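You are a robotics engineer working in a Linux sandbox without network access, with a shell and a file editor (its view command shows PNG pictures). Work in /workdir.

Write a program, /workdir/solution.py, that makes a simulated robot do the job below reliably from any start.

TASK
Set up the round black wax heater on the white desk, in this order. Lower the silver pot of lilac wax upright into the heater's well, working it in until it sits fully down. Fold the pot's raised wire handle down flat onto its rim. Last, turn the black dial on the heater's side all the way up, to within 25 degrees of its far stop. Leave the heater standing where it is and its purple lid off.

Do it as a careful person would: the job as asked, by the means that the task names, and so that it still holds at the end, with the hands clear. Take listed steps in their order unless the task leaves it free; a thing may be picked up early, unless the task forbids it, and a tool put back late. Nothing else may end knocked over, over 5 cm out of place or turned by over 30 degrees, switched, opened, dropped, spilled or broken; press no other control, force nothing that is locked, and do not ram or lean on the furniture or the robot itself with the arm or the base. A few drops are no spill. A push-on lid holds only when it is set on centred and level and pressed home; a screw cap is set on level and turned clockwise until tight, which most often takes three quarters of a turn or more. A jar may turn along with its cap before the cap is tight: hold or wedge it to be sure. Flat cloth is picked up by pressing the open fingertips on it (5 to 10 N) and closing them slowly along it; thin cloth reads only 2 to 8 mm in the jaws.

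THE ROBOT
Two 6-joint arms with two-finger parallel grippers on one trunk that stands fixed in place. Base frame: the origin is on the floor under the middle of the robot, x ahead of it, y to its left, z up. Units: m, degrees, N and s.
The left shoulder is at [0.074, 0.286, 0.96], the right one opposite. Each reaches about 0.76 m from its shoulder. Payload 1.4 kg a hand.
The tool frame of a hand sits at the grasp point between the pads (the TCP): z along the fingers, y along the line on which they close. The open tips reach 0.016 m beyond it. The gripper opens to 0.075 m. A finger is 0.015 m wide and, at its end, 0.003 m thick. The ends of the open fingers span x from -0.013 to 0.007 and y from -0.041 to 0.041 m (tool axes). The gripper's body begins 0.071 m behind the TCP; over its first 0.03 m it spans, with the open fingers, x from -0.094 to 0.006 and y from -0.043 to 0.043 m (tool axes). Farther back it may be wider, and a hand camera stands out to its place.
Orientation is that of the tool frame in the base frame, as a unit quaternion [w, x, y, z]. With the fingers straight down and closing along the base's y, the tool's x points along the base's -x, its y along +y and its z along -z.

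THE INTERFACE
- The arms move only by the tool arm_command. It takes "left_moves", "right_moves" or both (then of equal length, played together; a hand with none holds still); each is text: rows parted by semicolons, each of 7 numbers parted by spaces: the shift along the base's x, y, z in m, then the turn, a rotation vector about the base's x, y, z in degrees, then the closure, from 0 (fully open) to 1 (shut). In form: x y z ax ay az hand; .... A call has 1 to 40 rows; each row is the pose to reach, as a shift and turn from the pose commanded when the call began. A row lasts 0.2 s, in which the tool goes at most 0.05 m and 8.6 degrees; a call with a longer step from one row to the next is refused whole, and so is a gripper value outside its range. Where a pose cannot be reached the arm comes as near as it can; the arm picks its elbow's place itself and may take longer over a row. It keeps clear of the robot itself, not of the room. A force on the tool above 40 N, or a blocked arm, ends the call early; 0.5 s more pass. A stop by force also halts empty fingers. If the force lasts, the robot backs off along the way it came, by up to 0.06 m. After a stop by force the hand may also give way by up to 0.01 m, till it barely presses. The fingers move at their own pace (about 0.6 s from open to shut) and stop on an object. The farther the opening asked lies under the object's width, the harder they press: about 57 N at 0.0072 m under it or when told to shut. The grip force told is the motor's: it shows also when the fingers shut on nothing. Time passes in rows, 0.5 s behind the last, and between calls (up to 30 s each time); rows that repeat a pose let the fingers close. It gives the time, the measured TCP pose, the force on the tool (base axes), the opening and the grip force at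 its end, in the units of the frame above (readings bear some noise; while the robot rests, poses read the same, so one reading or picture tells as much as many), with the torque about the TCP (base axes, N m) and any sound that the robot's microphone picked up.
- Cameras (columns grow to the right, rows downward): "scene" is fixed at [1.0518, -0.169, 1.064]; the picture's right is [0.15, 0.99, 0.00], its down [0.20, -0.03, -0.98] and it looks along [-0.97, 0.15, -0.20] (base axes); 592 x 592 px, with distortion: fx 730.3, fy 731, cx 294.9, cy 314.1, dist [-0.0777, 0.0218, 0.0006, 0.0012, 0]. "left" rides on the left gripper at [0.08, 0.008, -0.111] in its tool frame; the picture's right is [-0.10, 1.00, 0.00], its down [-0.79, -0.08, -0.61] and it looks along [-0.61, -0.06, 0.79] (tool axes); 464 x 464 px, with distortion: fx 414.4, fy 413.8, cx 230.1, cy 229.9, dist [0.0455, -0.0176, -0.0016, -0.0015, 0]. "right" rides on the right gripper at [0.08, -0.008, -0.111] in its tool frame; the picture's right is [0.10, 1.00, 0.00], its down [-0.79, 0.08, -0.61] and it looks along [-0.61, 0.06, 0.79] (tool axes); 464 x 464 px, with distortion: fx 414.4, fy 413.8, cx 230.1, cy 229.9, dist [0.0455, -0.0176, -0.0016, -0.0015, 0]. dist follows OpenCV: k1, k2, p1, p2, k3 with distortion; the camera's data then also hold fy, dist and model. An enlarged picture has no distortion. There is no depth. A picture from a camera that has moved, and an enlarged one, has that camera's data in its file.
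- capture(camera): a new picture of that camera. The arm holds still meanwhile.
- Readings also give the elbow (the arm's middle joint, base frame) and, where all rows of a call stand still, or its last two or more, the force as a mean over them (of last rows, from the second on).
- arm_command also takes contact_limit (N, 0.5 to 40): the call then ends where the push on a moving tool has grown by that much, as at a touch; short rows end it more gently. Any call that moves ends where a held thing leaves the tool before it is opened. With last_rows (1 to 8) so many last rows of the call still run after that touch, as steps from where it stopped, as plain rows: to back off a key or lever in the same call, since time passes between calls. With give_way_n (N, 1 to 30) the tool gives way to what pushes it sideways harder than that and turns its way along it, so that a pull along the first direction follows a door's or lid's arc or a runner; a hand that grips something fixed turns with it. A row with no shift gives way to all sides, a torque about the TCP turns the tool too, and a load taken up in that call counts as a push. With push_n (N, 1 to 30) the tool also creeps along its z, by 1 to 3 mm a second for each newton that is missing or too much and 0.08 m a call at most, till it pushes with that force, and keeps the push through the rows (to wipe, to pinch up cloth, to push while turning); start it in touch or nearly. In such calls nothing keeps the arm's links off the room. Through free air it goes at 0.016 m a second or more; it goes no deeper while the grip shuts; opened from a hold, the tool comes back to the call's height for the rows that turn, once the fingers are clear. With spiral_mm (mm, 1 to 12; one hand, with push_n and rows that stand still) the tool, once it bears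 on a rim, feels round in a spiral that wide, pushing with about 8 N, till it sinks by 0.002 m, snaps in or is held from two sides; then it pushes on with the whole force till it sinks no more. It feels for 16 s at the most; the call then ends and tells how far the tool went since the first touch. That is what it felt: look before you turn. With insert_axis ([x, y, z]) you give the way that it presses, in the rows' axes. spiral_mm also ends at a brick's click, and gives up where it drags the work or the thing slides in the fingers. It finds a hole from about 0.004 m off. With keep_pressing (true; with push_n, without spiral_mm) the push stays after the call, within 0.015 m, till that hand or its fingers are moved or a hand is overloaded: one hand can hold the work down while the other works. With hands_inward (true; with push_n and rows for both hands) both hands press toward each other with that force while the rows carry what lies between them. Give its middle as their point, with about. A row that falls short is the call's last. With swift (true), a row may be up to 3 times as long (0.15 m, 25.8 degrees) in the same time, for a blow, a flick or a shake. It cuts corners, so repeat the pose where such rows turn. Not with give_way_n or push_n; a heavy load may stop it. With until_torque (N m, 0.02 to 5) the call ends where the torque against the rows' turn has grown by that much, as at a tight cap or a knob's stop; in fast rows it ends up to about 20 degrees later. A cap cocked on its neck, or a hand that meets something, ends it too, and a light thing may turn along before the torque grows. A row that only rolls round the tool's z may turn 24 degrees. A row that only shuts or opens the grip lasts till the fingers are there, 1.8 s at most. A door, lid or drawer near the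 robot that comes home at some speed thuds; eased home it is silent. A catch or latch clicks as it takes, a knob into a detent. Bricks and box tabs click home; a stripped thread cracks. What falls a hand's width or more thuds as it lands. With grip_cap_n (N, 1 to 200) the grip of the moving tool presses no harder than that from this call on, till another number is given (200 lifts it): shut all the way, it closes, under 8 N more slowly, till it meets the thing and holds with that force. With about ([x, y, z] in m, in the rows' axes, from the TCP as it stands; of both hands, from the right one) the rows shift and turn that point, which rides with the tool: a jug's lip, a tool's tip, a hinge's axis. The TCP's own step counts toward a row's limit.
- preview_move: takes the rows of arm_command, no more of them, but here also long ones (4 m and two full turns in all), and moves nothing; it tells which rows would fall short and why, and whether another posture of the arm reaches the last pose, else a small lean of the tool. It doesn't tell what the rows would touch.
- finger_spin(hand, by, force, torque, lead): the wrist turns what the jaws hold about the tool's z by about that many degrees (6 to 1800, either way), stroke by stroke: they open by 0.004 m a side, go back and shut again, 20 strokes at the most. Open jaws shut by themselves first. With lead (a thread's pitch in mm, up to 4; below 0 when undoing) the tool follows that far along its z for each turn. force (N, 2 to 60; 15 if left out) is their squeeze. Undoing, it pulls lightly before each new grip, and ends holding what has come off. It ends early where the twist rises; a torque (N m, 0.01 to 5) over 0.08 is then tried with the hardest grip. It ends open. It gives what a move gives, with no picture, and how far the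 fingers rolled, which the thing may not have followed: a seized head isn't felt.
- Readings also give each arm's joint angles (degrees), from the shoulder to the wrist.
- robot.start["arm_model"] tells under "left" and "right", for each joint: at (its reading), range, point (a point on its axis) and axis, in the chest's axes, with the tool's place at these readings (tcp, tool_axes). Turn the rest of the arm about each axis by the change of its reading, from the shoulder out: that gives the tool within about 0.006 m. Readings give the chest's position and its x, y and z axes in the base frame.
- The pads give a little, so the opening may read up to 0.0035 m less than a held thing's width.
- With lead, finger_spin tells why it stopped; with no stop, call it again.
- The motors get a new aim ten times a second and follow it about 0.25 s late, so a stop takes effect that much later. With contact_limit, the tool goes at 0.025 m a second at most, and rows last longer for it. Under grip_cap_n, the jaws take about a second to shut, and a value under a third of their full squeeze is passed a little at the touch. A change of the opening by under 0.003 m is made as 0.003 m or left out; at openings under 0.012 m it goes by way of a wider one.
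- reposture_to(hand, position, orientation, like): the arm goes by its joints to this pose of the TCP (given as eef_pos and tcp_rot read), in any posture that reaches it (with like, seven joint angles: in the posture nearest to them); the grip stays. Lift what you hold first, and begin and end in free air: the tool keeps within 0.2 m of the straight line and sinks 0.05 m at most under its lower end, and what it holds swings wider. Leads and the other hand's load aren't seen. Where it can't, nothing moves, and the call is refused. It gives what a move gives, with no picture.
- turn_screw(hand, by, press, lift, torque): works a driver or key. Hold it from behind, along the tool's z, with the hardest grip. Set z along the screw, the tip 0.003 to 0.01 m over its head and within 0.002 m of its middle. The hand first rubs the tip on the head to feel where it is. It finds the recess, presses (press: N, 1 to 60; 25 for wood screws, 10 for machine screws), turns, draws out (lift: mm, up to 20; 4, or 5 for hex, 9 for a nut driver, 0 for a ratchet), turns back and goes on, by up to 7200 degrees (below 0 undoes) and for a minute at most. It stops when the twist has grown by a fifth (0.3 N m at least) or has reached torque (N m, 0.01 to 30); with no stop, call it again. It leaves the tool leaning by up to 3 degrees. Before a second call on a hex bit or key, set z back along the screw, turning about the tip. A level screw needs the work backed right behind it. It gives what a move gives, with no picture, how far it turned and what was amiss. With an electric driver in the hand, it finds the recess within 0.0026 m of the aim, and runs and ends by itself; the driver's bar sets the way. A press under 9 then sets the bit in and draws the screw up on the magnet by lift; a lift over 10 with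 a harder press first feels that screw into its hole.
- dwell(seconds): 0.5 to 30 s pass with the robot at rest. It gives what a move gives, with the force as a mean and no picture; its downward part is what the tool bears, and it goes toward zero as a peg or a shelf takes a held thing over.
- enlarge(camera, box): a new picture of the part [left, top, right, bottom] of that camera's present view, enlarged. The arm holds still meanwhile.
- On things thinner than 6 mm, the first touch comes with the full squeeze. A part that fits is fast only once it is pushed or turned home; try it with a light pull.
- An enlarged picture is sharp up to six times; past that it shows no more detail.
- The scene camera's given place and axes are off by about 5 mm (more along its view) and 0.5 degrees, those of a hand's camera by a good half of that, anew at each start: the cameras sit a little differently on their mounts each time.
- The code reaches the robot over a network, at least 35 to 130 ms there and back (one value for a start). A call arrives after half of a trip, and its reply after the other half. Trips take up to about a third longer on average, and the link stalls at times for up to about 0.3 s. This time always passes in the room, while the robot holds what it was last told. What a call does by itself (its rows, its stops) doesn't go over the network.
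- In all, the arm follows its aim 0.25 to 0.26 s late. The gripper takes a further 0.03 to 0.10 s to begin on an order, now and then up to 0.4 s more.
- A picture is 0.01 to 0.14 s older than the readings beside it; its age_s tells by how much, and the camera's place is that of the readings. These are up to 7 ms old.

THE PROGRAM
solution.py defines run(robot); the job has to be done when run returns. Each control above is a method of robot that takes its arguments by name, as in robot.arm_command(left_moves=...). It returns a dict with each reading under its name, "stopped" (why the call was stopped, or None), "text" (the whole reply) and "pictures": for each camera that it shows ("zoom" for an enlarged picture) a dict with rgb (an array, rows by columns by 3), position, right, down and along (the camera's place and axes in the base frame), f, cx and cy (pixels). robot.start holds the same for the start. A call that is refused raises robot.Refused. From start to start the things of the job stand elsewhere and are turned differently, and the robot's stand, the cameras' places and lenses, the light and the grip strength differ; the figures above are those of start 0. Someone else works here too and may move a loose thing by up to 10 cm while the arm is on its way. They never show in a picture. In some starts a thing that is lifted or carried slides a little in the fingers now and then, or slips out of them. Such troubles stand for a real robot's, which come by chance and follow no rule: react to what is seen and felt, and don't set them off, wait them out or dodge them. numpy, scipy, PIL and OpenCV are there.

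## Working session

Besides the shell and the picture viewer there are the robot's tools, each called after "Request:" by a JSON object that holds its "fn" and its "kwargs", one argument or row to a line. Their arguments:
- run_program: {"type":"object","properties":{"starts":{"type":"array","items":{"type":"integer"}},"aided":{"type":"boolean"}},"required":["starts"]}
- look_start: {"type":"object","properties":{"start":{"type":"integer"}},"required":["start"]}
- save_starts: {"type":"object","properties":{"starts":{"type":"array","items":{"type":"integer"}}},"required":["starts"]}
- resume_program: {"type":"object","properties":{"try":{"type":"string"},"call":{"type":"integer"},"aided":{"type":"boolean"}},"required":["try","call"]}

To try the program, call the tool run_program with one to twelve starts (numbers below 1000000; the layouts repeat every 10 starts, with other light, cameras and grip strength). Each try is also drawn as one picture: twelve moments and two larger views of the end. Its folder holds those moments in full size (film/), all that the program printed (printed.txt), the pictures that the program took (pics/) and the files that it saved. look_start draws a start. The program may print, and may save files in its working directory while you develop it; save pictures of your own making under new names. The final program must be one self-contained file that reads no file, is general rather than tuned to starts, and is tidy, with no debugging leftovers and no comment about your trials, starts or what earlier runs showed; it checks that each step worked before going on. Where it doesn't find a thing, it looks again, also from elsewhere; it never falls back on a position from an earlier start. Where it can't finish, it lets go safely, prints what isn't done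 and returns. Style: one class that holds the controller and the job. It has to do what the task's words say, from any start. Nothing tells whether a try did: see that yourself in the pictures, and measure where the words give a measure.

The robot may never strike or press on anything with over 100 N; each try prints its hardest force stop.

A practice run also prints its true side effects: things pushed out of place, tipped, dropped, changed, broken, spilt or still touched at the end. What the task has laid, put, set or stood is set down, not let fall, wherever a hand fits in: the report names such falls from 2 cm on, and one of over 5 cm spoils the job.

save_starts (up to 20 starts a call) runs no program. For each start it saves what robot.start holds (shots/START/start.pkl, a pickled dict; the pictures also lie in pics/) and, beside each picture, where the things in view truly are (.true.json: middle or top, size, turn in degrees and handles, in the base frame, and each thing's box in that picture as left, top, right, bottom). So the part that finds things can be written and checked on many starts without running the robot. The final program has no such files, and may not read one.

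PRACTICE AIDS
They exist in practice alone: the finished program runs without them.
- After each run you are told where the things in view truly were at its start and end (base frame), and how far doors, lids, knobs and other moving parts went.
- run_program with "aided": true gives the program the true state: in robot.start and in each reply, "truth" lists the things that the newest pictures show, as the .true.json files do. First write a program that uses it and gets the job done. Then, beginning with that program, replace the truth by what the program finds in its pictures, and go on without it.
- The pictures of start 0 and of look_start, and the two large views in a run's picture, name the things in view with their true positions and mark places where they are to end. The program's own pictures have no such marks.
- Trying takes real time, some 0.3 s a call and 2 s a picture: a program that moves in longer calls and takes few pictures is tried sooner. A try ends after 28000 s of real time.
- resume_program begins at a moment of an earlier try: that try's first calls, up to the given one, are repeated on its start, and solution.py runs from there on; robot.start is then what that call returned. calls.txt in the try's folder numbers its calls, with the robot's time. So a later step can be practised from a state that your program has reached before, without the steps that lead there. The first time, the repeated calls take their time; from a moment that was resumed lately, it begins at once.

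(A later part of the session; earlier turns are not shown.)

```bash
cd /workdir && cat src/c_job.py
```

```text
# ---------------------------------------------------------------- the job

class WaxHeaterJob:
    """Controls both arms and does the three steps.

    The arms are soft and their readings are some millimetres and degrees off, so whatever
    a hand is to touch is measured by that hand's own camera just before.
    """

    def __init__(self, robot):
        self.robot = robot
        self.readings = dict(robot.start)
        chest = np.array(robot.start["chest position"])
        self.arms = {hand: read_arm(robot.start["arm_model"][hand], chest) for hand in OTHER}
        self.first_pictures = robot.start["pictures"]
        self.first_poses = {hand: self.pose(hand) for hand in OTHER}
        self.closure = {hand: 0.0 for hand in OTHER}
        self.well = None        # middle of the well's mouth
        self.wells = {}         # the well as each watching camera sees it
        self.worker = None      # the hand that handles the pot
        self.picked_at = None   # where that hand took the pot, as long as it holds it
        self.hinge_yaw = None   # direction of the handle's hinge once the pot is in the well

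    def run(self):
        steps = [("lowering the pot into the well", self.seat_pot),
                 ("folding the handle", self.fold_handle),
                 ("turning the dial up", self.turn_dial)]
        try:
            while steps:
                steps[0][1]()
                steps.pop(0)
            print("Done: the pot is seated, its handle is flat and the dial is turned up.")
        except (RuntimeError, self.robot.Refused) as trouble:
            print(f"Not done: {', '.join(name for name, _ in steps)} ({trouble}).")
        self.withdraw()

    # ------------------------------------------------------------ controller

    def call(self, control, **arguments):
        reply = getattr(self.robot, control)(**arguments)
        self.readings.update(reply)
        return reply

    def pose(self, hand):
        w, x, y, z = self.readings[f"{hand}_tcp_rot"]
        return np.array(self.readings[f"{hand}_eef_pos"], float), Rotation.from_quat([x, y, z, w]).as_matrix()

    def opening(self, hand):
        return self.readings[f"{hand}_width"]

    def radial(self, hand, point):
        """The bearing of a point from the arm's base."""
        return bearing(point - self.arms[hand].points[0])

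    def reaches(self, hand, *poses):
        return all(solve(self.arms[hand], pose) is not None for pose in poses)

    def play(self, hand, rows, **options):
        """Sends rows of shift and turn vector; tells whether they ran to their end."""
        text = "; ".join(" ".join(f"{value:.4f}" for value in (*row, self.closure[hand])) for row in rows)
        return not self.call("arm_command", **{f"{hand}_moves": text}, **options)["stopped"]

    def move(self, hand, *poses, step=0.035, turn=8.0, **options):
        """Goes straight from pose to pose, easing in and out; tells whether nothing stopped it.

        The rows start from the measured pose, so the sag of the arm stays made up for.
        """
        knots = [self.pose(hand), *poses]
        legs = [turn_vector(b[1] @ a[1].T) for a, b in zip(knots, knots[1:])]
        marks = np.cumsum([0] + [max(np.linalg.norm(b[0] - a[0]) / step, np.linalg.norm(leg) / turn, 1e-3)
                                 for a, b, leg in zip(knots, knots[1:], legs)])
        times = np.linspace(0, 1, int(np.ceil(1.5 * marks[-1])) + 1)
        path = []
        for share in np.interp(times ** 2 * (3 - 2 * times) * marks[-1], marks, range(len(marks))):
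            index = min(int(share), len(legs) - 1)
            (start, axes), end, part = knots[index], knots[index + 1][0], share - index
            path.append((start + part * (end - start), turn_matrix(part * legs[index]) @ axes))
        path.append(path[-1])
        for first in range(0, len(path) - 1, 40):
            origin, axes = path[first]
            rows = [np.r_[place - origin, turn_vector(turn @ axes.T)] for place, turn in path[first + 1:first + 41]]
            if not self.play(hand, rows, **options):
                return False
        return True

    def settle(self, hand, pose, within=0.002):
        """Takes out what the joints' friction has left of the way to a pose in free air."""
        for _ in range(3):
            if np.linalg.norm(self.pose(hand)[0] - pose[0]) < within or not self.move(hand, pose):
                break

    def swing(self, hand, pose):
        """Goes to a pose in free air by the joints, which keeps them within their limits."""
        arm = self.arms[hand]
        start, goal = np.array(self.readings[f"{hand}_joint angles"])[arm.live], solve(arm, pose)
        if goal is None:
            raise RuntimeError(f"the {hand} arm can't reach where it has to go")
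        count = int(np.abs(goal - start).max() / 8) + 1
        path = [forward(arm, joints)[0] for joints in np.linspace(start, goal, count + 1)[1:]]
        if not self.move(hand, *path) and not self.move(hand, pose):
            raise RuntimeError(f"the {hand} arm was stopped on its way")

    def grip(self, hand, closure, **options):
        self.closure[hand] = closure
        self.play(hand, np.zeros((3, 6)), **options)

    def park(self, hand):
        azimuth = 20.0 if hand == "left" else -20.0
        place = level(self.arms[hand].points[0]) + 0.25 * heading(azimuth) + (DESK_MIDDLE[2] + 0.26) * UP
        self.swing(hand, (place, hand_turn(azimuth, 0)))

    def withdraw(self):
        """Sets down whatever is still held, lets go and takes both hands clear."""
        try:
            if self.picked_at is not None:
                self.put_back()
            for hand in OTHER:
                self.grip(hand, 0.0)
                clear = backed(self.pose(hand), 0.08)
                if self.pose(hand)[0][2] < DESK_MIDDLE[2] + 0.18 and self.reaches(hand, clear):
                    self.move(hand, clear)
                self.park(hand)
        except (RuntimeError, self.robot.Refused) as trouble:
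            print(f"The hands may not be clear ({trouble}).")

    # ------------------------------------------------------------ cameras

    def camera(self, name, pose=None):
        """A camera's data as it stands now, or as it would with its hand at a pose."""
        data = dict(self.first_pictures[name])
        if name in OTHER:
            (first_place, first_turn), (place, turn) = self.first_poses[name], pose or self.pose(name)
            change = turn @ first_turn.T
            data["position"] = place + change @ (data["position"] - first_place)
            data.update({axis: change @ data[axis] for axis in ("right", "down", "along")})
        return data

    def picture(self, name):
        return self.call("capture", camera=name)["pictures"][name]

    def close_up(self, name, point, size):
        """An enlarged picture that is about size metres wide around the point."""
        data = self.camera(name)
        whole = data["rgb"].shape[0]
        half = np.clip(size * pixels_per_metre(data, point) / 2, whole / 12, whole / 2)
        u, v = np.clip(project(data, point), half, whole - half)
        box = [int(u - half), int(v - half), int(u + half), int(v + half)]
        return self.call("enlarge", camera=name, box=box)["pictures"]["zoom"]

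    def look_pose(self, hand, point, azimuth, tilt, distance, above):
        """The pose from which the hand's camera sees the point so many degrees above the picture's middle."""
        turn = hand_turn(azimuth, tilt)
        data = self.camera(hand, (np.zeros(3), turn))
        ray = unit(data["along"] - np.tan(np.radians(above)) * data["down"])
        return point - distance * ray - data["position"], turn

    def look_at(self, hand, point, azimuth, tilts, distance, above):
        """Aims the hand's camera at the point, from as near to the azimuth as the arm can."""
        toward_base = wrap(self.radial(hand, point) - azimuth)
        for share, farther, tilt in product((0.0, 0.25, 0.5, 0.75, 1.0), (0.0, 0.04, 0.08), tilts):
            pose = self.look_pose(hand, point, azimuth + share * toward_base, tilt, distance + farther, above)
            if self.reaches(hand, pose):
                self.swing(hand, pose)
                return True
        return False

    def survey(self, examine, height):
        """Examines the desk with each camera, then with the hands' cameras from other places."""
        middle = DESK_MIDDLE + height * UP
        for name in ("scene", "right", "left"):
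            found = examine(name, middle)
            if found:
                return found
        for hand, side in (("right", -1), ("left", 1)):
            self.park(OTHER[hand])
            for shift in ([0.1, 0.1 * side, 0], [-0.08, 0, 0], [0.15, 0.25 * side, 0]):
                point = middle + shift
                if self.look_at(hand, point, self.radial(hand, point), (10, 0, 20), 0.42, 5):
                    found = examine(hand, point)
                    if found:
                        return found
        return None

    def see_well(self, name, guess, span=0.05):
        """The empty well near the guess. The scene camera is too far off to place a half-hidden one."""
        well = find_well(self.close_up(name, guess, 0.14 + 1.2 * span), guess, span, 0.04)
        return well if well and well.cover > (0.8 if name == "scene" else 0.6) else None

    def see_pot(self, name, guess, span=0.05, depth=0.04, normal=UP):
        """The pot near the guess, with the close-up that shows it."""
        picture = self.close_up(name, guess + 0.015 * UP, 0.15 + 1.2 * span)
        pot = find_pot(picture, guess, span, depth, normal)
        if pot:
            pot.picture = picture
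        return pot

    def locate_well(self):
        def examine(name, middle):
            rough = find_well(self.picture(name), middle, DESK_SPAN, 0.04)
            well = rough and self.see_well(name, rough.centre)
            if well and name == "scene":
                self.wells[name] = well
            return well

        self.wells = {}
        well = self.survey(examine, HEATER_HEIGHT)
        if not well:
            raise RuntimeError("the heater's empty well wasn't found")
        self.well = well.centre

    def locate_pot(self):
        """The pot with its handle, wherever it stands."""
        def examine(name, middle):
            rough = find_pot(self.picture(name), middle, DESK_SPAN, 0.035)
            pot = rough and self.see_pot(name, rough.centre, 0.08)
            if pot:
                pot.handle = find_handle(pot.picture, pot)
            return pot if pot and pot.cover > 0.55 else None

        pot = self.survey(examine, POT_HEIGHT + 0.01)
        if not pot:
            raise RuntimeError("the pot wasn't found standing upright")
        return pot

    # ------------------------------------------------------------ step 1: the pot

    def seat_pot(self):
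        self.locate_well()
        for _ in range(5):
            if self.take_pot() and self.insert_pot():
                return
            if self.picked_at is not None:
                self.put_back()
            if self.is_seated(self.sight_pot(SEAT_HEIGHT * UP)):
                return
        raise RuntimeError("the pot didn't get into the well")

    def carry_path(self, hand, grasp, rise):
        """The poses that lift the pot, raise it beside the heater and bring it over the well."""
        away = level(grasp[0] - self.well)
        over = level(self.well) + (grasp[0][2] + rise) * UP
        beside = over + unit(away) * min(np.linalg.norm(away), 0.21)
        facing = bearing(grasp[1][:, 2])
        return [shifted(grasp, min(rise, 0.035) * UP),
                *[(place, rotation(UP, self.radial(hand, place) - facing) @ grasp[1]) for place in (beside, over)]]

    def plan_grasp(self, pot, rise):
        """The hand and pose that take the top of the handle with the pads flat on its arch.

        Where no arm reaches that, the jaws are set askew and turn the pot into line as they shut.
        """
        top = pot.centre + (HINGE_HEIGHT + ARCH_HEIGHT) * pot.normal
        choices = []
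        for hand in OTHER:
            radial = self.radial(hand, top)
            for askew in range(-40, 41, 10):
                off_radial = wrap(pot.handle.yaw + askew - radial, 180)
                choices += [(tilt + 1.5 * abs(askew) + 0.2 * abs(off_radial) - 15 * (hand == self.worker),
                             hand, radial + off_radial, tilt) for tilt in range(25, 71, 5)]
        for _, hand, azimuth, tilt in sorted(choices):
            turn = tipping(pot.normal) @ hand_turn(azimuth, tilt)
            grasp = top + turn @ [0.003, 0.0, 0.003], turn
            lens = self.camera(hand, grasp)["position"] - self.well
            if np.linalg.norm(level(lens)) < 0.13 and lens[2] < 0.035:
                continue
            stretched = shifted(grasp, 0.012 * heading(self.radial(hand, top)))
            loaded = [shifted(pose, 0.025 * UP) for pose in self.carry_path(hand, grasp, rise)]
            if self.reaches(hand, stretched, backed(grasp, 0.05), *loaded):
                return hand, grasp
        raise RuntimeError("neither arm reaches the pot's handle")

    def watch_well(self, hand):
        """Posts a hand where its camera overlooks the well, out of the other arm's way."""
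        azimuth = self.radial(hand, self.well) + (25 if hand == "right" else -25)
        self.look_at(hand, self.well, azimuth, (18, 12, 6, 0), 0.39, 8)

    def take_pot(self):
        """Grips the handle and brings the pot over the well; tells whether it got there."""
        pot = self.locate_pot()
        rise = self.well[2] + 0.035 - (pot.centre[2] - POT_HEIGHT)
        hand, grasp = self.plan_grasp(pot, rise)
        watcher = None
        for _ in range(5):
            self.worker = hand
            if watcher != OTHER[hand]:
                watcher = OTHER[hand]
                self.watch_well(watcher)
            self.look_at(hand, pot.centre, bearing(grasp[1][:, 2]), (30, 22, 14), 0.28, 14)
            expected, pot = pot, self.see_pot(hand, pot.centre, 0.13)
            if not pot:
                return False
            pot.handle = find_handle(pot.picture, pot)
            hand, grasp = self.plan_grasp(pot, rise)
            if (hand == self.worker and np.linalg.norm(pot.centre - expected.centre) < 0.04
                    and abs(wrap(pot.handle.yaw - expected.handle.yaw, 180)) < 15):
                break
        else:
            return False

        if not self.move(hand, backed(grasp, 0.05), grasp, step=0.025):
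            self.release()
            return False
        self.settle(hand, grasp)
        self.grip(hand, 1.0, grip_cap_n=200)
        if not self.holds_wire():
            self.release()
            return False
        self.picked_at = grasp = self.pose(hand)
        well = self.see_well(watcher, self.well)
        if not well:
            self.release()
            self.locate_well()
            return False
        self.wells = {watcher: well, **{name: seen for name, seen in self.wells.items() if name == "scene"}}
        for pose in self.carry_path(hand, grasp, rise):
            self.move(hand, pose, step=0.02, turn=6)
            if self.holds_wire():
                self.settle(hand, pose, 0.008)
            if not self.holds_wire():
                self.release()
                return False
        return True

    def holds_wire(self):
        return 0.0006 < self.opening(self.worker) < 0.008

    def release(self):
        self.grip(self.worker, 0.0)
        self.picked_at = None
        self.move(self.worker, shifted(backed(self.pose(self.worker), 0.05), 0.03 * UP))

    def put_back(self):
        """Sets the held pot down where it was taken."""
        hand, place = self.worker, self.picked_at
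        high = max(self.pose(hand)[0][2], self.well[2] + POT_HEIGHT + ARCH_HEIGHT + 0.035)
        if self.pose(hand)[0][2] > place[0][2] + 0.01:
            path = self.carry_path(hand, place, high - place[0][2])
            self.move(hand, shifted(self.pose(hand), (high - self.pose(hand)[0][2]) * UP), *path[1::-1], step=0.02)
            self.move(hand, shifted(place, -0.02 * UP), step=0.008)
        self.release()

    def sight_pot(self, expected, span=0.02):
        """The pot's mouth as seen from the well's.

        Each camera counts most across its view, and only where it agrees with the first one.
        """
        weights, offsets, normals = [], [], []
        for name, well in self.wells.items():
            frame = np.eye(3) if name == "scene" else tipping(well.normal)
            pot = self.see_pot(name, well.centre + frame @ expected, span, max(span, 0.02), frame[:, 2])
            if pot and all(np.linalg.norm(frame.T @ (pot.centre - well.centre) - other) < 0.008 for other in offsets):
                ray = frame.T @ unit(pot.centre - pot.eye)
                weights.append(pot.cover ** 4 * (np.eye(3) - 0.9 * np.outer(ray, ray)))
                offsets.append(frame.T @ (pot.centre - well.centre))
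                normals.append(pot.cover ** 4 * tipping(well.normal).T @ pot.normal)
        if not weights:
            return None
        offset = np.linalg.solve(sum(weights), sum(weight @ offset for weight, offset in zip(weights, offsets)))
        normal = unit(sum(normals))
        return SimpleNamespace(mouth=offset, foot=offset - POT_HEIGHT * normal, normal=normal,
                               tilt=angle_between(normal, UP))

    @staticmethod
    def is_seated(pot):
        return bool(pot) and pot.mouth[2] < SEAT_HEIGHT + 0.0025 and pot.tilt < 2.5 and np.linalg.norm(level(pot.mouth)) < 0.008

    def nudge(self, pot, shift):
        """Shifts the held pot and sights it again."""
        self.move(self.worker, shifted(self.pose(self.worker), shift), step=0.008)
        return self.holds_wire() and (self.sight_pot(pot.mouth + shift) or self.sight_pot(pot.mouth, 0.05))

    def centre_pot(self, pot):
        """Brings the hanging pot upright, with its foot just over the middle of the well."""
        hand, tipped = self.worker, 0.0
        for _ in range(8):
            miss = np.linalg.norm(level(pot.foot))
            place, turn = self.pose(hand)
            lean = turn_vector(tipping(pot.normal)) @ turn[:, 1]
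            upright = abs(lean) < 1.5 or abs(tipped + lean) > 10
            if miss < 0.0015 and upright and 0.003 < pot.foot[2] < 0.018:
                break
            if not upright and pot.foot[2] > 0.008:
                tipped += lean
                self.move(hand, turned((place, turn), rotation(turn[:, 1], -lean), place - (POT_HEIGHT + ARCH_HEIGHT) * UP))
            pot = self.nudge(pot, (0.011 if miss < 0.008 else 0.022) * UP - pot.foot)
            if not pot:
                break
        return pot

    def lower_pot(self, pot):
        """Lowers the centred pot until it is fully down, or until it catches on the well's edge."""
        hanging = pot.tilt
        for _ in range(5):
            if pot.foot[2] < -0.012:
                break
            pot = self.nudge(pot, -level(pot.foot) - 0.014 * UP)
            if not pot or pot.tilt > hanging + 4:
                return pot
        for rock in (0.0, 0.004, 0.006, 0.006):
            if rock:
                here = self.pose(self.worker)
                self.move(self.worker, *[shifted(here, rock * heading(a)) for a in range(0, 721, 60)], here, step=0.006)
            pot.mouth, way = SEAT_HEIGHT * UP, SEAT_HEIGHT * UP - pot.mouth
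            self.move(self.worker, shifted(self.pose(self.worker), way - 0.015 * UP), step=0.008)
            pot = self.sight_pot(pot.mouth, 0.03)
            if not pot or self.is_seated(pot) or pot.tilt > 8:
                break
        return pot

    def insert_pot(self):
        """Works the held pot into the well and lets go; tells whether it sits fully down."""
        self.hinge_yaw = bearing(np.cross(self.pose(self.worker)[1][:, 1], UP))
        pot = self.sight_pot((POT_HEIGHT + 0.03) * UP, 0.05)
        for _ in range(3):
            pot = pot and self.centre_pot(pot)
            pot = pot and self.lower_pot(pot)
            if not pot:
                break
            if self.is_seated(pot):
                self.release()
                return self.is_seated(self.sight_pot(pot.mouth))
            pot = self.nudge(pot, (0.03 - pot.foot[2]) * UP)
        if not self.holds_wire():
            self.release()
        return False

    # ------------------------------------------------------------ step 2: the handle

    def see_handle(self, hand):
        """The seated pot and its handle, seen low and along the hinge, where the wire is clear of the rim."""
        self.closure[hand] = 0.0
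        azimuth, views = self.radial(hand, self.well), []
        if self.hinge_yaw is not None:
            azimuth += wrap(self.hinge_yaw - azimuth, 180)
        for aside in (0, 20, -20):
            self.look_at(hand, self.well, azimuth + aside, (42, 35, 28, 20), 0.26, 15)
            pot = self.see_pot(hand, self.well)
            if pot:
                pot.handle = find_handle(pot.picture, pot, self.hinge_yaw)
                views.append(pot)
                if pot.handle.score > 0.42:
                    break
        if not views:
            raise RuntimeError("the seated pot wasn't seen")
        return max(views, key=lambda view: view.handle.score)

    def push_handle(self, hand, pot, toward, lean):
        """Sweeps the handle over to this lean on one side, with the flank of the shut fingers."""
        across = np.cross(pot.normal, pot.handle.hinge)
        side = np.sign(across @ toward)
        ahead = side * across
        slant, flank = unit(ahead + pot.normal), unit(ahead - pot.normal)

        def touching(angle, turn):
            wire = pot.centre + HINGE_HEIGHT * pot.normal + ARCH_HEIGHT * (
                np.sin(np.radians(angle)) * ahead + np.cos(np.radians(angle)) * pot.normal)
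            corners = TIP_CORNERS @ turn.T
            edge = corners[np.argsort(corners @ flank)[2:]].mean(0)
            return wire - np.interp(angle, [0, 90], [0.013, 0.006]) * slant - WIRE / 2 * flank - edge, turn

        for tilt in (15, 25, 5, 35):
            turn = (rotation(np.cross(pot.normal, ahead), 25) @ tipping(pot.normal)
                    @ hand_turn(self.radial(hand, pot.centre), tilt))
            start = side * pot.handle.lean
            sweep = [touching(angle, turn) for angle in np.linspace(start, lean, 10)]
            behind = shifted(sweep[0], -0.012 * flank)
            above = shifted(behind, 0.03 * pot.normal)
            if self.reaches(hand, above, sweep[0], sweep[-1]):
                break
        else:
            raise RuntimeError("the arm doesn't reach the handle")
        overhead = (pot.centre[2] + 0.105) * UP
        self.closure[hand] = 1.0
        self.move(hand, (level(self.pose(hand)[0]) + overhead, turn), (level(behind[0]) + overhead, turn))
        self.move(hand, above, behind, step=0.015)
        self.settle(hand, behind)
        if lean >= 90:
            sweep.append(shifted(sweep[-1], -0.014 * pot.normal))
        self.move(hand, *sweep, step=0.008)
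        here = self.pose(hand)
        clear = level(here[0]) + overhead, turn
        self.move(hand, shifted(here, 0.025 * pot.normal - 0.01 * ahead), clear, step=0.02)
        self.settle(hand, clear, 0.008)
        self.move(hand, shifted(self.pose(hand), -0.08 * heading(self.radial(hand, pot.centre))))

    def fold_handle(self):
        """Nothing shows which way the handle folds: the other way it stops after some ten degrees."""
        hand = self.worker
        self.park(OTHER[hand])
        toward, trial, presses = None, 26, 0
        for _ in range(10):
            pot = self.see_handle(hand)
            lean, across = pot.handle.lean, np.cross(pot.normal, pot.handle.hinge)
            if abs(lean) > (86 if presses < 3 else 80):
                return
            if abs(lean) < 45:
                self.hinge_yaw = pot.handle.yaw
            if abs(lean) > 13:
                self.push_handle(hand, pot, lean * across, 90)
                presses += 1
            else:
                toward = across if toward is None else -toward
                self.push_handle(hand, pot, toward, trial)
                trial += 2
        raise RuntimeError("the handle doesn't lie flat")

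    # ------------------------------------------------------------ step 3: the dial

    def search_dial(self):
        """Looks round the heater; gives the hand that saw the dial, the dial and the way into it."""
        for hand, aside in (("right", 50), ("right", 0), ("left", -50), ("left", 0), ("right", 75), ("left", -75)):
            self.park(OTHER[hand])
            self.closure[hand] = 0.0
            self.look_at(hand, self.well, self.radial(hand, self.well) + aside, (28, 22, 16), 0.35, 0)
            pot = self.see_pot(hand, self.well)
            if not pot:
                continue
            middle, facing = pot.centre - DIAL_DROP * pot.normal, bearing(pot.centre - pot.eye)
            picture, dials = self.close_up(hand, middle - 0.08 * heading(facing), 0.17), []
            for azimuth in facing + np.arange(-45, 46, 15):
                inward = tipping(pot.normal) @ heading(azimuth)
                guess = middle - DIAL_OUT * inward
                dial = find_dial(picture, guess, inward, pot.normal, 0.035)
                if dial and np.linalg.norm(dial.centre - guess) < 0.03:
                    dials.append((dial, guess, inward))
            if dials:
                dial, guess, inward = max(dials, key=lambda found: found[0].score)
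                ray = unit(dial.centre - pot.eye)
                dial.centre = dial.centre + ray * ((guess - dial.centre) @ inward) / (ray @ inward)
                return hand, dial, unit(level(middle - dial.centre))
        raise RuntimeError("the dial wasn't found")

    def see_dial(self, hand, dial, inward):
        found = find_dial(self.close_up(hand, dial.centre, 0.09), dial.centre, inward, UP, 0.045)
        return found if found and np.linalg.norm(found.centre - dial.centre) < 0.035 else None

    def turn_dial(self):
        """Pinches the dial's sides from above and rolls the hand about its axis, stroke by stroke."""
        hand, dial, inward = self.search_dial()
        turn = hand_turn(bearing(inward), 35)

        def pinching(roll, clear=0.0):
            place = dial.centre + (0.011 - clear) * inward - 0.006 * UP - turn @ [-0.0085, 0.0, 0.016]
            return turned((place, turn), rotation(inward, roll), dial.centre)

        rolls = [roll for roll in range(-45, 46, 5) if self.reaches(hand, pinching(roll), pinching(roll, 0.03))]
        if len(rolls) < 4:
            raise RuntimeError("the arm doesn't reach the dial")
        first, last = rolls[0], min(rolls[-1], rolls[0] + 55)
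        self.closure[hand] = 0.25
        self.swing(hand, shifted(pinching(first, 0.045), 0.04 * UP))
        idle = 0
        for _ in range(20):
            before = dial.angle
            for clear in (0.03, 0.012, 0.045):
                self.move(hand, pinching(first, clear))
                seen = self.see_dial(hand, dial, inward)
                dial = seen or dial
                if seen and clear < 0.02:
                    break
            idle = idle + 1 if dial.angle < before + 5 else 0
            if dial.angle > DIAL_MAX - 6 or idle > 3:
                break
            self.move(hand, pinching(first), step=0.01)
            self.settle(hand, pinching(first))
            self.grip(hand, 1.0, grip_cap_n=15)
            if self.opening(hand) > 1.6 * DIAL_RADIUS:
                here, stroke = self.pose(hand), min(last - first, DIAL_MAX - dial.angle)
                pivot = dial.centre + here[0] - pinching(first)[0]
                self.move(hand, *[turned(here, rotation(inward, roll), pivot) for roll in np.linspace(0, stroke, 9)[1:]], turn=5)
            self.grip(hand, 0.25)
            self.move(hand, shifted(self.pose(hand), -0.02 * inward))
        self.move(hand, shifted(pinching(first, 0.045), 0.04 * UP))
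        if dial.angle < DIAL_MAX - 15:
            raise RuntimeError("the dial didn't turn all the way")


def run(robot):
    WaxHeaterJob(robot).run()
```

```bash
cd /workdir && cat src/d_dev.py mk.sh lib.py; ls; ls runs
```

```text
import pickle, time, warnings
warnings.simplefilter('ignore')
np.set_printoptions(precision=3, suppress=True, linewidth=220)
LOG = open('log.txt', 'w')
def log(*a):
    print(*a, file=LOG, flush=True)
def mm(v): return '[' + ' '.join('%.1f' % x for x in np.asarray(v) * 1e3) + ']'
def dg(n): return '(%.1f %.1f)' % tuple(np.degrees(n[:2]))
class Dev(WaxHeaterJob):
    def __init__(s, robot):
        s.truth = {}; s.n = 0; s.calls = 0
        if 'arm_model' not in robot.start or len(robot.start.get('pictures') or {}) < 3:
            robot.start['arm_model'] = ARM_MODEL
            pics = {}
            for c in ('scene', 'left', 'right'):
                r = robot.capture(camera=c); pics[c] = r['pictures'][c]; robot.start.update({k: v for k, v in r.items() if k != 'pictures'})
            robot.start['pictures'] = pics
        super().__init__(robot); s.note(robot.start)
    def note(s, r):
        for t in r.get('truth') or []:
            if isinstance(t, dict): s.truth[t['name']] = t
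    def tr(s):
        T = s.truth
        try:
            w = np.array(T['wax heater']['centre']); p = np.array(T['wax pot']['centre'])
            return f"T pot-well {mm(p - w - [0, 0, 0.014])} tilt {T['wax pot']['tilt']} yaw {T['wax pot']['yaw']} h {T['pot handle']['now']} heater {w[:2]} dial {T.get('heater dial', {}).get('now')}"
        except KeyError: return ''
    def call(s, control, **a):
        r = super().call(control, **a); s.note(r); s.calls += 1
        extra = [f'{k}: {str(v)[:110]}' for k, v in r.items() if not k.startswith(('left_', 'right_', 'chest')) and k not in ('text', 'clock', 'truth', 'pictures') and v is not None and 'joints allow' not in k and k != 'taken' and 'of its own' not in k]
        if extra: log(f'   !! #{s.calls}', *extra)
        if control in ('capture', 'enlarge'):
            s.n += 1; pic = list(r['pictures'].values())[0]
            import inspect
            names = [f.function for f in inspect.stack()[1:7]]
            s.last = f"{s.n:03d}_{a['camera'][0]}_" + next((n for n in names if n.startswith(('see_', 'search'))), 'pic') + '_' + next((n for n in names if n in ('sight_pot', 'see_handle', 'take_pot', 'search_dial', 'turn_dial', 'examine')), '')
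            pickle.dump({'pic': pic, 'st': {k: v for k, v in s.readings.items() if k not in ('pictures', 'text', 'truth', 'arm_model')}, 'truth': dict(s.truth), 'box': a.get('box')}, open(s.last + '.pkl', 'wb'))
        return r
    def move(s, hand, *poses, **k):
        import inspect
        who = [f.function for f in inspect.stack()[1:3]]
        ok = super().move(hand, *poses, **k); p, R = s.pose(hand)
        log(f"#{s.calls} t{s.readings['clock']:.0f} {hand[0]} {who[0]}<{who[1]}", p, 'err', mm(p - poses[-1][0]), np.round(turn_vector(R @ poses[-1][1].T), 0), 'F', s.readings[hand + '_force'], 'w', s.opening(hand), s.truth.get('wax heater', {}).get('centre', [])[:2] if who[0] == 'turn_dial' else '')
        return ok
    def grip(s, hand, c, **k):
        p = s.pose(hand)[0]; super().grip(hand, c, **k)
        log(f"#{s.calls} t{s.readings['clock']:.0f} {hand[0]} GRIP {c} w", s.opening(hand), s.readings[hand + '_grip_force'], 'moved', mm(s.pose(hand)[0] - p), s.tr() if 'dial' in [f.function for f in __import__('inspect').stack()[1:2]][0] else '')
    def see_well(s, name, guess, *a):
        w = super().see_well(name, guess, *a); T = s.truth.get('wax heater')
        log('  WELL', s.last, w and (f'{w.cover:.2f}', mm(w.centre - (np.array(T['centre']) + [0, 0, 0.044] if T else 0)), dg(w.normal)))
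        return w
    def see_pot(s, name, guess, *a):
        w = super().see_pot(name, guess, *a); T = s.truth.get('wax pot')
        log('  POT ', s.last, w and (f'{w.cover:.2f}', mm(w.centre - (np.array(T['centre']) + [0, 0, 0.033] if T else 0)), dg(w.normal)), 'guess off', w and mm(w.centre - guess))
        return w
    def sight_pot(s, *a):
        p = super().sight_pot(*a)
        log(' SIGHT', p and f'mid {mm((p.mouth + p.foot) / 2 + [0, 0, 0.030])} foot {mm(p.foot)} tilt {np.round(np.degrees(p.normal[:2]), 1)}', s.tr())
        return p
    def plan_grasp(s, pot, rise):
        hand, g = super().plan_grasp(pot, rise); h = pot.handle
        log(' PLAN', hand, 'az %.0f tilt %.0f' % (bearing(g[1][:, 2]), angle_between(g[1][:, 2], -UP)), 'handle yaw %.0f lean %.0f score %.2f' % (h.yaw, h.lean, h.score), s.tr())
        return hand, g
    def see_handle(s, *a):
        y = s.hinge_yaw; p = super().see_handle(*a); h = p.handle
        log(' HANDLE prior %.0f yaw %.0f lean %.1f score %.2f' % (y or 0, h.yaw, h.lean, h.score), s.tr())
        return p
    def search_dial(s):
        hand, d, inward = super().search_dial()
        log(' DIAL0', hand, d.centre, 'angle %.0f score %.2f az %.1f' % (d.angle, d.score, bearing(inward)), s.tr())
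        return hand, d, inward
    def see_dial(s, hand, dial, inward):
        d = super().see_dial(hand, dial, inward)
        log('  DIAL', s.last, d and (mm(d.centre - dial.centre), 'angle %.0f score %.2f' % (d.angle + 120, d.score)), s.tr())
        return d
def run(robot):
    Dev(robot).run()
# mk.sh [final | extra.py]
cd /workdir
if [ "$1" = final ]; then cat src/a_head.py src/b_vision.py src/c_job.py > solution.py
else cat src/a_head.py src/b_vision.py src/c_job.py armmodel.py src/d_dev.py $1 > solution.py; fi
python3 -m py_compile solution.py
import pickle,time,sys,glob,warnings
for f in ('a_head','b_vision'): exec(open(f'/workdir/src/{f}.py').read())
np.set_printoptions(precision=4,suppress=True,linewidth=200)
from tr import *
from mont import mont
def L(f): return pickle.load(open(f,'rb'))
def draw(pic,curves,gamma=0.7,scale=2):
    im=cv2.resize((255*(pic['rgb']/255.)**gamma).astype(np.uint8),None,fx=scale,fy=scale,interpolation=cv2.INTER_CUBIC)
    for C in curves:
        for u,v in (project(pic,C)+0.5)*scale-0.5:
            if abs(u)<5000 and abs(v)<5000: cv2.circle(im,(int(round(u)),int(round(v))),2,(255,0,0),-1)
    return im
__pycache__
armmodel.py
devbase.py
e1.py
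e2.py
e3.py
e4.py
e5.py
kin.py
lib.py
mk.sh
mont.py
pics
runs
shots
solution.py
src
start0
t1.py
t10.py
t11.py
t12.py
t13.py
t14.py
t15.py
t16.py
t17.py
t2.py
t3.py
t4.py
t5.py
t6.py
t7.py
t8.py
t9.py
tr.py
view
vis0.py
vis1.py
002_start3
003_start1
003_start8
004_start1
005_start8
006_start8
007_start1
007_start8
008_start10
008_start4
009_start20
009_start22
009_start23
009_start25
009_start26
009_start27
009_start29
010_start21
010_start22
010_start25
010_start26
010_start27
010_start28
```

```bash
cd /workdir && cat t15.py t16.py t17.py; cat runs/010_start26/log.txt | cut -c1-230 | head -90
```

```text
from lib import *
import os
from multiprocessing import Pool
warnings.simplefilter('ignore'); cv2.setNumThreads(1)
def one(f):
    d=L(f); pic=d['pic']; tr=d['truth']; b=os.path.basename(f); hand={'l':'left','r':'right'}.get(b[4])
    if not hand or 'wax heater' not in tr or 'sight_pot' in f: return None
    yaw=None
    if 'see_well' in f:
        T=np.array(tr['wax heater']['centre'])+[0,0,.044]; c=find_well(pic,T,.05,.045); kind='well'
    elif 'see_pot' in f:
        T=np.array(tr['wax pot']['centre'])+[0,0,.033]; c=find_pot(pic,T,.05,.045); kind='pot'
        if c and tr['pot handle']['now']>60:
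            H=find_handle(pic,c,tr['wax pot']['yaw']); yaw=wrap(H.yaw-tr['wax pot']['yaw'],180)
    else: return None
    if not c or c.cover<0.7: return None
    return dict(f=f,run=f.split('/')[1],hand=hand,kind=kind,T=T,c=c.centre,n=c.normal,dyaw=yaw,q=np.array(d['st'][hand+'_joint angles']),p=np.array(d['st'][hand+'_eef_pos']),rot=d['st'][hand+'_tcp_rot'],eye=pic['position'])
if __name__=='__main__':
    fs=sorted(sum([glob.glob(p) for p in sys.argv[1:]],[]))
    with Pool(2) as p: R=[r for r in p.map(one,fs,4) if r]
    pickle.dump(R,open('/tmp/obs.pkl','wb')); print(len(R))
from lib import *
from armmodel import ARM_MODEL
O=L('/tmp/obs.pkl')
chest=np.array([0,0,.9598])
arms={h:read_arm(ARM_MODEL[h],chest) for h in OTHER}
# rotation error (seen = Rerr*true), in tool axes and implied TCP error
seen=set()
for o in O:
    w,x,y,z=o['rot']; R=Rotation.from_quat([x,y,z,w]).as_matrix()
    st=o['run'].split('start')[1]
    key=(st,o['hand'],tuple(np.round(o['q']/6)))
    if key in seen: continue
    seen.add(key)
    E=tipping(o['n'])
    if o['dyaw'] is not None: E=E@rotation(UP,o['dyaw'])
    # true tcp = T + E^-1 (p - c)
    tcp=o['T']+E.T@(o['p']-o['c'])
    print(st.rjust(2),o['hand'][0],o['kind'].ljust(4),'tilt %2.0f az %4.0f'%(angle_between(R[:,2],-UP),bearing(R[:,2])),'q',np.delete(o['q'],2).round(0).astype(int),'rot(tool)',(R.T@turn_vector(E.T)).round(1),'' if o['dyaw'] is not None else '*','tcp err',((tcp-o['p'])*1e3).round(0),'tool',(R.T@(tcp-o['p'])*1e3).round(0))
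from lib import *
import os
from multiprocessing import Pool
warnings.simplefilter('ignore'); cv2.setNumThreads(1)
def refine(pic,d,inward):
    grey=blur(pic['rgb'].mean(2),0.8)
    face=np.nanmedian(sample(grey,project(pic,ring(d.centre,-inward,0.8*DIAL_RADIUS))))
    unlike=np.abs(grey-face); unlike=20*unlike/(unlike+6)
    return fit_circle(pic,unlike,unlike,d.centre,-inward,DIAL_RADIUS)
def one(f):
    d=L(f); pic=d['pic']; tr=d['truth']
    if 'heater dial' not in tr: return
    H=np.array(tr['wax heater']['centre']); inward=heading(tr['wax heater']['yaw']+159)
    T=H-inward*DIAL_OUT+[0,0,.003]
    D=find_dial(pic,T,inward,UP,0.045)
    if not D: return f,None
    c=refine(pic,D,inward)
    B=np.array([np.cross(inward,UP),inward,UP])
    return f,B@(D.centre-T)*1e3,c and B@(c.centre-T)*1e3,c and np.degrees(B@c.normal)[[0,2]],c and len(c.spokes)
if __name__=='__main__':
    fs=sorted(sum([glob.glob(p) for p in sys.argv[1:]],[]))
    with Pool(2) as p: R=[r for r in p.map(one,fs,4) if r]
    np.set_printoptions(precision=1)
    for run in sorted({r[0].split('/')[1] for r in R}):
        Q=[r for r in R if run+'/' in r[0] and r[1] is not None and r[2] is not None]
        print(run,len(Q),'of',sum(run+'/' in r[0] for r in R))
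        print('  old depth',np.array([r[1][1] for r in Q])[:14],'sd',np.std([r[1] for r in Q],0))
        print('  new depth',np.array([r[2][1] for r in Q])[:14],'sd',np.std([r[2] for r in Q],0))
        print('  normal',np.mean([r[3] for r in Q],0),np.std([r[3] for r in Q],0),'pts',[r[4] for r in Q][:14])
  WELL 002_s_see_well_examine ('1.00', '[-2.5 -4.4 -6.4]', '(0.1 0.5)')
  POT  004_s_see_pot_examine ('0.93', '[-0.5 -7.0 -2.1]', '(0.2 1.1)') guess off [-0.3 1.2 -1.1]
 PLAN left az -22 tilt 65 handle yaw 158 lean 2 score 0.64 T pot-well [265.0 -113.0 -24.0] tilt 0 yaw 158.0 h 90.0 heater [0.417 0.072] dial 0.0
#5 t6 r swing<look_at [ 0.367 -0.108  1.002] err [-0.9 -4.3 0.4] [-0. -0. -1.] F [-2.0, -1.7, -0.7] w 0.075 
#6 t10 l swing<look_at [0.529 0.017 0.964] err [-2.9 -2.8 3.3] [-1. -0. -0.] F [-0.4, 0.4, -0.2] w 0.075 
  POT  005_l_see_pot_take_pot ('0.93', '[17.5 -24.8 37.0]', '(-4.5 4.0)') guess off [18.0 -17.8 39.1]
 PLAN left az -24 tilt 71 handle yaw 156 lean -0 score 0.47 T pot-well [265.0 -113.0 -24.0] tilt 0 yaw 158.0 h 90.0 heater [0.417 0.072] dial 0.0
  POT  006_l_see_pot_take_pot ('0.91', '[16.7 -24.4 37.4]', '(-4.3 4.1)') guess off [-0.8 0.5 0.4]
 PLAN left az -25 tilt 71 handle yaw 156 lean 0 score 0.46 T pot-well [265.0 -113.0 -24.0] tilt 0 yaw 158.0 h 90.0 heater [0.417 0.072] dial 0.0
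#9 t16 l take_pot<seat_pot [ 0.697 -0.06   0.906] err [1.7 1.6 4.4] [ 0. -1. -0.] F [-9.0, 4.5, -0.1] w 0.075 
#10 t17 l settle<take_pot [ 0.697 -0.06   0.902] err [1.1 1.3 0.4] [ 0. -0.  0.] F [2.4, -1.5, 0.3] w 0.075 
#11 t19 l GRIP 1.0 w 0.0021 54.1 moved [0.0 0.1 -0.3] 
  WELL 007_r_see_well_take_pot ('0.86', '[-12.0 4.2 -1.5]', '(-0.6 0.8)')
#13 t20 l take_pot<seat_pot [ 0.69  -0.056  0.904] err [-6.8 4.6 -32.3] [ 2.  4. -0.] F [-8.5, 5.1, -2.5] w 0.0021 
#14 t22 l settle<take_pot [ 0.697 -0.059  0.929] err [0.2 0.9 -7.6] [ 1.  1. -0.] F [-6.5, 4.8, -3.3] w 0.0021 
#15 t25 l take_pot<seat_pot [ 0.607 -0.023  1.008] err [1.4 -4.2 -10.5] [-0.  2.  0.] F [7.4, -4.3, -2.2] w 0.0021 
#16 t26 l settle<take_pot [ 0.606 -0.021  1.02 ] err [0.3 -1.5 1.2] [-0.  0. -0.] F [4.4, -3.7, -2.4] w 0.0021 
#17 t30 l take_pot<seat_pot [0.415 0.07  1.036] err [0.9 2.3 16.7] [-1. -1.  0.] F [3.4, -1.7, -1.6] w 0.0021 
#18 t31 l settle<take_pot [0.413 0.071 1.025] err [-1.9 3.2 5.9] [-0. -0. -0.] F [0.1, 0.4, 0.2] w 0.0021 
  POT  008_r_see_pot_sight_pot ('0.99', '[-15.5 6.8 -1.7]', '(-3.4 2.6)') guess off [-0.6 14.4 8.8]
  POT  009_s_see_pot_sight_pot ('0.99', '[-3.8 -2.5 -6.4]', '(-2.5 2.4)') guess off [0.7 14.9 9.0]
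 SIGHT mid [1.5 14.3 101.6] foot [3.1 13.2 38.7] tilt [-2.7  1.9] T pot-well [2.0 13.0 102.0] tilt 3 yaw 148.0 h 86.9 heater [0.417 0.072] dial 0.0
#21 t33 l centre_pot<insert_pot [0.417 0.068 1.017] err [-1.8 0.8 -7.3] [ 0.  0. -0.] F [-3.1, 3.5, -5.0] w 0.0021 
#22 t35 l nudge<centre_pot [0.416 0.054 1.008] err [2.2 -0.1 7.5] [ 0. -1. -0.] F [0.9, 1.0, 0.5] w 0.0021 
  POT  010_r_see_pot_sight_pot ('1.00', '[-13.1 5.9 -2.0]', '(-1.0 0.3)') guess off [3.8 -0.6 1.7]
  POT  011_s_see_pot_sight_pot ('0.97', '[-2.0 -4.1 -6.3]', '(-0.3 0.1)') guess off [4.6 -0.9 2.2]
 SIGHT mid [1.1 2.0 86.6] foot [1.3 2.3 23.6] tilt [-0.4 -0.4] T pot-well [1.0 1.0 87.0] tilt 0 yaw 147.0 h 87.0 heater [0.417 0.072] dial 0.0
#25 t37 l nudge<centre_pot [0.413 0.051 0.996] err [-1.2 -0.7 0.7] [ 0. -0. -0.] F [0.6, 1.2, -0.9] w 0.0021 
  POT  012_r_see_pot_sight_pot ('1.00', '[-12.8 4.9 -2.0]', '(-1.1 0.2)') guess off [-0.6 -0.8 0.6]
  POT  013_s_see_pot_sight_pot ('0.99', '[-2.3 -4.8 -6.4]', '(-0.4 -0.0)') guess off [-0.3 -0.9 1.0]
 SIGHT mid [-0.7 -0.9 74.7] foot [-0.4 -0.6 11.7] tilt [-0.5 -0.6] T pot-well [-1.0 -1.0 75.0] tilt 1 yaw 147.0 h 87.0 heater [0.417 0.072] dial 0.0
#28 t39 l nudge<lower_pot [0.413 0.052 0.982] err [-1.2 -0.3 -0.8] [ 0.  0. -0.] F [0.8, 0.9, -0.2] w 0.0021 
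  POT  014_r_see_pot_sight_pot ('0.97', '[-12.7 5.2 -1.9]', '(-1.0 0.1)') guess off [-1.5 -0.2 -1.0]
  POT  015_s_see_pot_sight_pot ('0.99', '[-1.9 -4.9 -5.9]', '(-0.3 -0.0)') guess off [-0.8 -0.9 -0.2]
 SIGHT mid [-1.8 -0.6 60.0] foot [-1.5 -0.3 -3.0] tilt [-0.4 -0.6] T pot-well [-2.0 -1.0 60.0] tilt 0 yaw 147.0 h 87.0 heater [0.417 0.072] dial 0.0
#31 t41 l nudge<lower_pot [0.414 0.052 0.968] err [-0.2 0.2 0.7] [ 0. -0.  0.] F [0.4, 0.0, -0.8] w 0.0021 
  POT  016_r_see_pot_sight_pot ('0.95', '[-12.7 4.3 -1.9]', '(-1.0 0.2)') guess off [-0.8 -0.9 0.6]
  POT  017_s_see_pot_sight_pot ('0.96', '[-1.6 -6.1 -5.7]', '(-0.4 0.1)') guess off [0.4 -2.1 1.7]
 SIGHT mid [-0.9 -1.5 46.9] foot [-0.6 -1.2 -16.1] tilt [-0.4 -0.5] T pot-well [-1.0 -1.0 47.0] tilt 0 yaw 147.0 h 87.0 heater [0.417 0.072] dial 0.0
#34 t45 l lower_pot<insert_pot [0.416 0.051 0.921] err [1.0 -3.1 14.8] [-2. -2. -0.] F [-6.9, 3.4, 6.5] w 0.0021 
  POT  018_r_see_pot_sight_pot ('0.86', '[-11.0 4.7 -1.5]', '(-0.3 0.2)') guess off [3.0 -1.6 0.1]
  POT  019_s_see_pot_sight_pot ('0.98', '[-0.9 -5.8 -5.0]', '(0.3 0.1)') guess off [3.6 -3.4 1.4]
 SIGHT mid [2.8 -2.3 0.9] foot [2.6 -2.1 -62.1] tilt [ 0.2 -0.5] T pot-well [2.0 -2.0 -1.0] tilt 0 yaw 146.0 h 84.2 heater [0.417 0.072] dial 0.0
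#37 t47 l GRIP 0.0 w 0.0747 0.0 moved [3.9 -1.7 2.8] 
#38 t48 l release<insert_pot [0.386 0.075 0.971] err [5.8 -0.9 1.5] [-0. -0.  0.] F [2.5, -2.5, -0.5] w 0.0747 
  POT  020_r_see_pot_sight_pot ('0.92', '[-12.0 1.6 0.8]', '(-0.3 1.3)') guess off [-0.9 -2.0 1.4]
  POT  021_s_see_pot_sight_pot ('0.98', '[-1.8 -5.3 -5.9]', '(0.1 0.6)') guess off [-0.1 -0.3 -0.3]
 SIGHT mid [2.6 -3.2 0.7] foot [2.5 -3.4 -62.3] tilt [0.1 0.3] T pot-well [2.0 -2.0 0.0] tilt 0 yaw 146.0 h 84.2 heater [0.417 0.072] dial 0.0
#41 t53 r swing<park [ 0.3   -0.38   0.997] err [4.9 6.1 -3.1] [ 1. -0.  1.] F [2.7, -0.7, 1.6] w 0.075 
#42 t56 l swing<look_at [0.327 0.124 0.899] err [-5.2 1.1 -3.8] [-0.  1. -0.] F [-1.1, -1.2, -2.0] w 0.0747 
  POT  022_l_see_pot_see_handle ('0.96', '[-4.5 -15.5 30.4]', '(-4.9 3.4)') guess off [0.0 -13.2 39.8]
 HANDLE prior -33 yaw -37 lean -7.0 score 0.57 T pot-well [2.0 -2.0 0.0] tilt 0 yaw 146.0 h 84.2 heater [0.417 0.072] dial 0.0
#44 t59 l push_handle<fold_handle [0.39  0.043 0.97 ] err [0.9 -1.6 4.9] [-0. -1. -0.] F [-5.0, 2.2, -2.0] w 0.0 
#45 t61 l push_handle<fold_handle [0.39  0.046 0.94 ] err [1.2 0.7 4.2] [ 0. -0.  0.] F [0.7, 0.0, 2.2] w 0.0 
#46 t62 l settle<push_handle [0.389 0.046 0.935] err [0.3 1.1 -0.5] [0. 0. 0.] F [-0.6, -0.1, 2.2] w 0.0 
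#47 t65 l push_handle<fold_handle [0.414 0.078 0.918] err [-1.5 -0.6 -5.2] [ 1.  1. -0.] F [-5.9, 1.2, -1.5] w 0.0 
#48 t66 l push_handle<fold_handle [0.412 0.079 0.959] err [-1.9 0.3 -6.6] [0. 1. 0.] F [-1.3, -0.6, -1.8] w 0.0 
#49 t68 l push_handle<fold_handle [0.349 0.124 0.963] err [3.0 -0.2 4.2] [ 0. -0.  0.] F [3.3, -1.1, 1.4] w 0.0 
#50 t70 l swing<look_at [0.337 0.129 0.904] err [1.0 -0.0 1.1] [ 0. -0. -1.] F [3.5, -1.1, -0.3] w 0.075 
  POT  023_l_see_pot_see_handle ('0.96', '[-4.4 -15.7 30.6]', '(-5.2 3.2)') guess off [0.2 -13.4 40.0]
 HANDLE prior -37 yaw -36 lean -5.5 score 0.61 T pot-well [2.0 -2.0 0.0] tilt 0 yaw 146.0 h 84.2 heater [0.417 0.072] dial 0.0
#52 t74 l push_handle<fold_handle [0.406 0.071 0.966] err [-1.4 0.6 0.5] [-1. -0. -0.] F [-3.0, 4.1, -0.7] w 0.0 
#53 t76 l push_handle<fold_handle [0.41  0.068 0.941] err [2.4 -2.0 4.7] [ 0. -0.  0.] F [0.9, 0.1, 1.9] w 0.0 
#54 t76 l settle<push_handle [0.407 0.071 0.934] err [-0.1 0.6 -2.3] [0. 0. 0.] F [1.1, -1.7, 1.4] w 0.0 
#55 t78 l settle<push_handle [0.407 0.071 0.933] err [0.1 0.7 -2.7] [0. 0. 0.] F [1.6, -2.0, 1.5] w 0.0 
#56 t78 l settle<push_handle [0.407 0.071 0.932] err [-0.6 0.8 -3.7] [0. 0. 0.] F [2.1, -2.7, -1.1] w 0.0 
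#57 t81 l push_handle<fold_handle [0.388 0.043 0.927] err [-1.9 -0.8 5.4] [-1. -0. -0.] F [-1.5, 4.0, -1.2] w 0.0 
#58 t82 l push_handle<fold_handle [0.388 0.043 0.966] err [0.5 -0.3 -0.1] [-0.  0.  0.] F [-1.2, 3.1, -1.7] w 0.0 
#59 t84 l push_handle<fold_handle [0.321 0.087 0.964] err [-1.1 -1.2 -1.9] [ 1.  1. -0.] F [3.7, -4.0, 1.5] w 0.0 
#60 t86 l swing<look_at [0.337 0.129 0.902] err [1.5 0.8 -0.7] [ 0. -0.  1.] F [2.2, -2.5, 0.5] w 0.0745 
  POT  024_l_see_pot_see_handle ('0.93', '[-4.0 -14.5 30.6]', '(-5.1 3.3)') guess off [0.6 -12.1 40.0]
 HANDLE prior -36 yaw -36 lean -5.5 score 0.63 T pot-well [2.0 -2.0 0.0] tilt 0 yaw 146.0 h 84.2 heater [0.417 0.072] dial 0.0
#62 t90 l push_handle<fold_handle [0.389 0.047 0.969] err [-0.9 0.5 3.4] [-1. -1. -0.] F [-4.2, 2.5, -1.3] w 0.0 
#63 t92 l push_handle<fold_handle [0.392 0.048 0.942] err [1.3 0.6 6.0] [-0. -0.  0.] F [0.4, 0.3, 1.4] w 0.0 
#64 t93 l settle<push_handle [0.391 0.047 0.935] err [0.7 -0.1 -1.0] [-0.  0. -0.] F [2.8, -0.5, 2.8] w 0.0 
#65 t96 l push_handle<fold_handle [0.415 0.082 0.917] err [-2.6 -0.8 -4.8] [1. 0. 1.] F [-5.1, 0.5, -1.1] w 0.0 
#66 t97 l push_handle<fold_handle [0.416 0.083 0.959] err [0.9 0.9 -6.4] [ 1.  1. -0.] F [-2.0, -0.1, -1.8] w 0.0 
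#67 t99 l push_handle<fold_handle [0.354 0.127 0.963] err [3.3 -1.9 3.6] [-0.  0.  0.] F [3.4, -1.5, 1.6] w 0.0 
#68 t101 l swing<look_at [0.331 0.129 0.903] err [-3.4 1.5 0.3] [-1. -0. -1.] F [2.8, -0.7, -0.3] w 0.075 
  POT  025_l_see_pot_see_handle ('0.95', '[-4.9 -16.3 31.2]', '(-5.2 3.3)') guess off [-0.3 -13.9 40.6]
 HANDLE prior -36 yaw -36 lean -5.5 score 0.63 T pot-well [2.0 -2.0 0.0] tilt 0 yaw 146.0 h 84.2 heater [0.417 0.072] dial 0.0
#70 t105 l push_handle<fold_handle [0.407 0.069 0.967] err [-0.2 -0.3 0.9] [-0. -0. -0.] F [-3.3, 3.3, -2.3] w 0.0 
#71 t106 l push_handle<fold_handle [0.407 0.069 0.942] err [0.4 -0.5 5.3] [-0. -0. -0.] F [-1.2, 0.8, 0.8] w 0.0 
#72 t108 l settle<push_handle [0.407 0.07  0.937] err [0.5 0.5 -0.1] [-0. -0. -0.] F [-0.2, 0.6, 1.2] w 0.0 
#73 t110 l push_handle<fold_handle [0.387 0.041 0.917] err [-0.8 1.3 -4.0] [ 0.  0. -0.] F [-2.1, 4.3, 0.7] w 0.0 
#74 t112 l push_handle<fold_handle [0.387 0.041 0.958] err [0.7 -0.5 -8.2] [1. 1. 0.] F [0.6, 0.5, -1.7] w 0.0 
#75 t112 l settle<push_handle [0.387 0.04  0.967] err [0.7 -1.5 0.9] [0. 0. 0.] F [3.3, -4.4, 0.9] w 0.0 
#76 t114 l push_handle<fold_handle [0.321 0.086 0.972] err [-0.8 0.9 4.6] [-0.  0. -0.] F [3.8, -3.6, 0.5] w 0.0 
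#77 t116 l swing<look_at [0.335 0.127 0.904] err [-0.2 -0.5 0.9] [-0. -1.  1.] F [3.2, -4.9, 0.9] w 0.0747 
  POT  026_l_see_pot_see_handle ('0.94', '[-4.0 -15.1 30.6]', '(-5.1 3.3)') guess off [0.5 -12.7 40.0]
```

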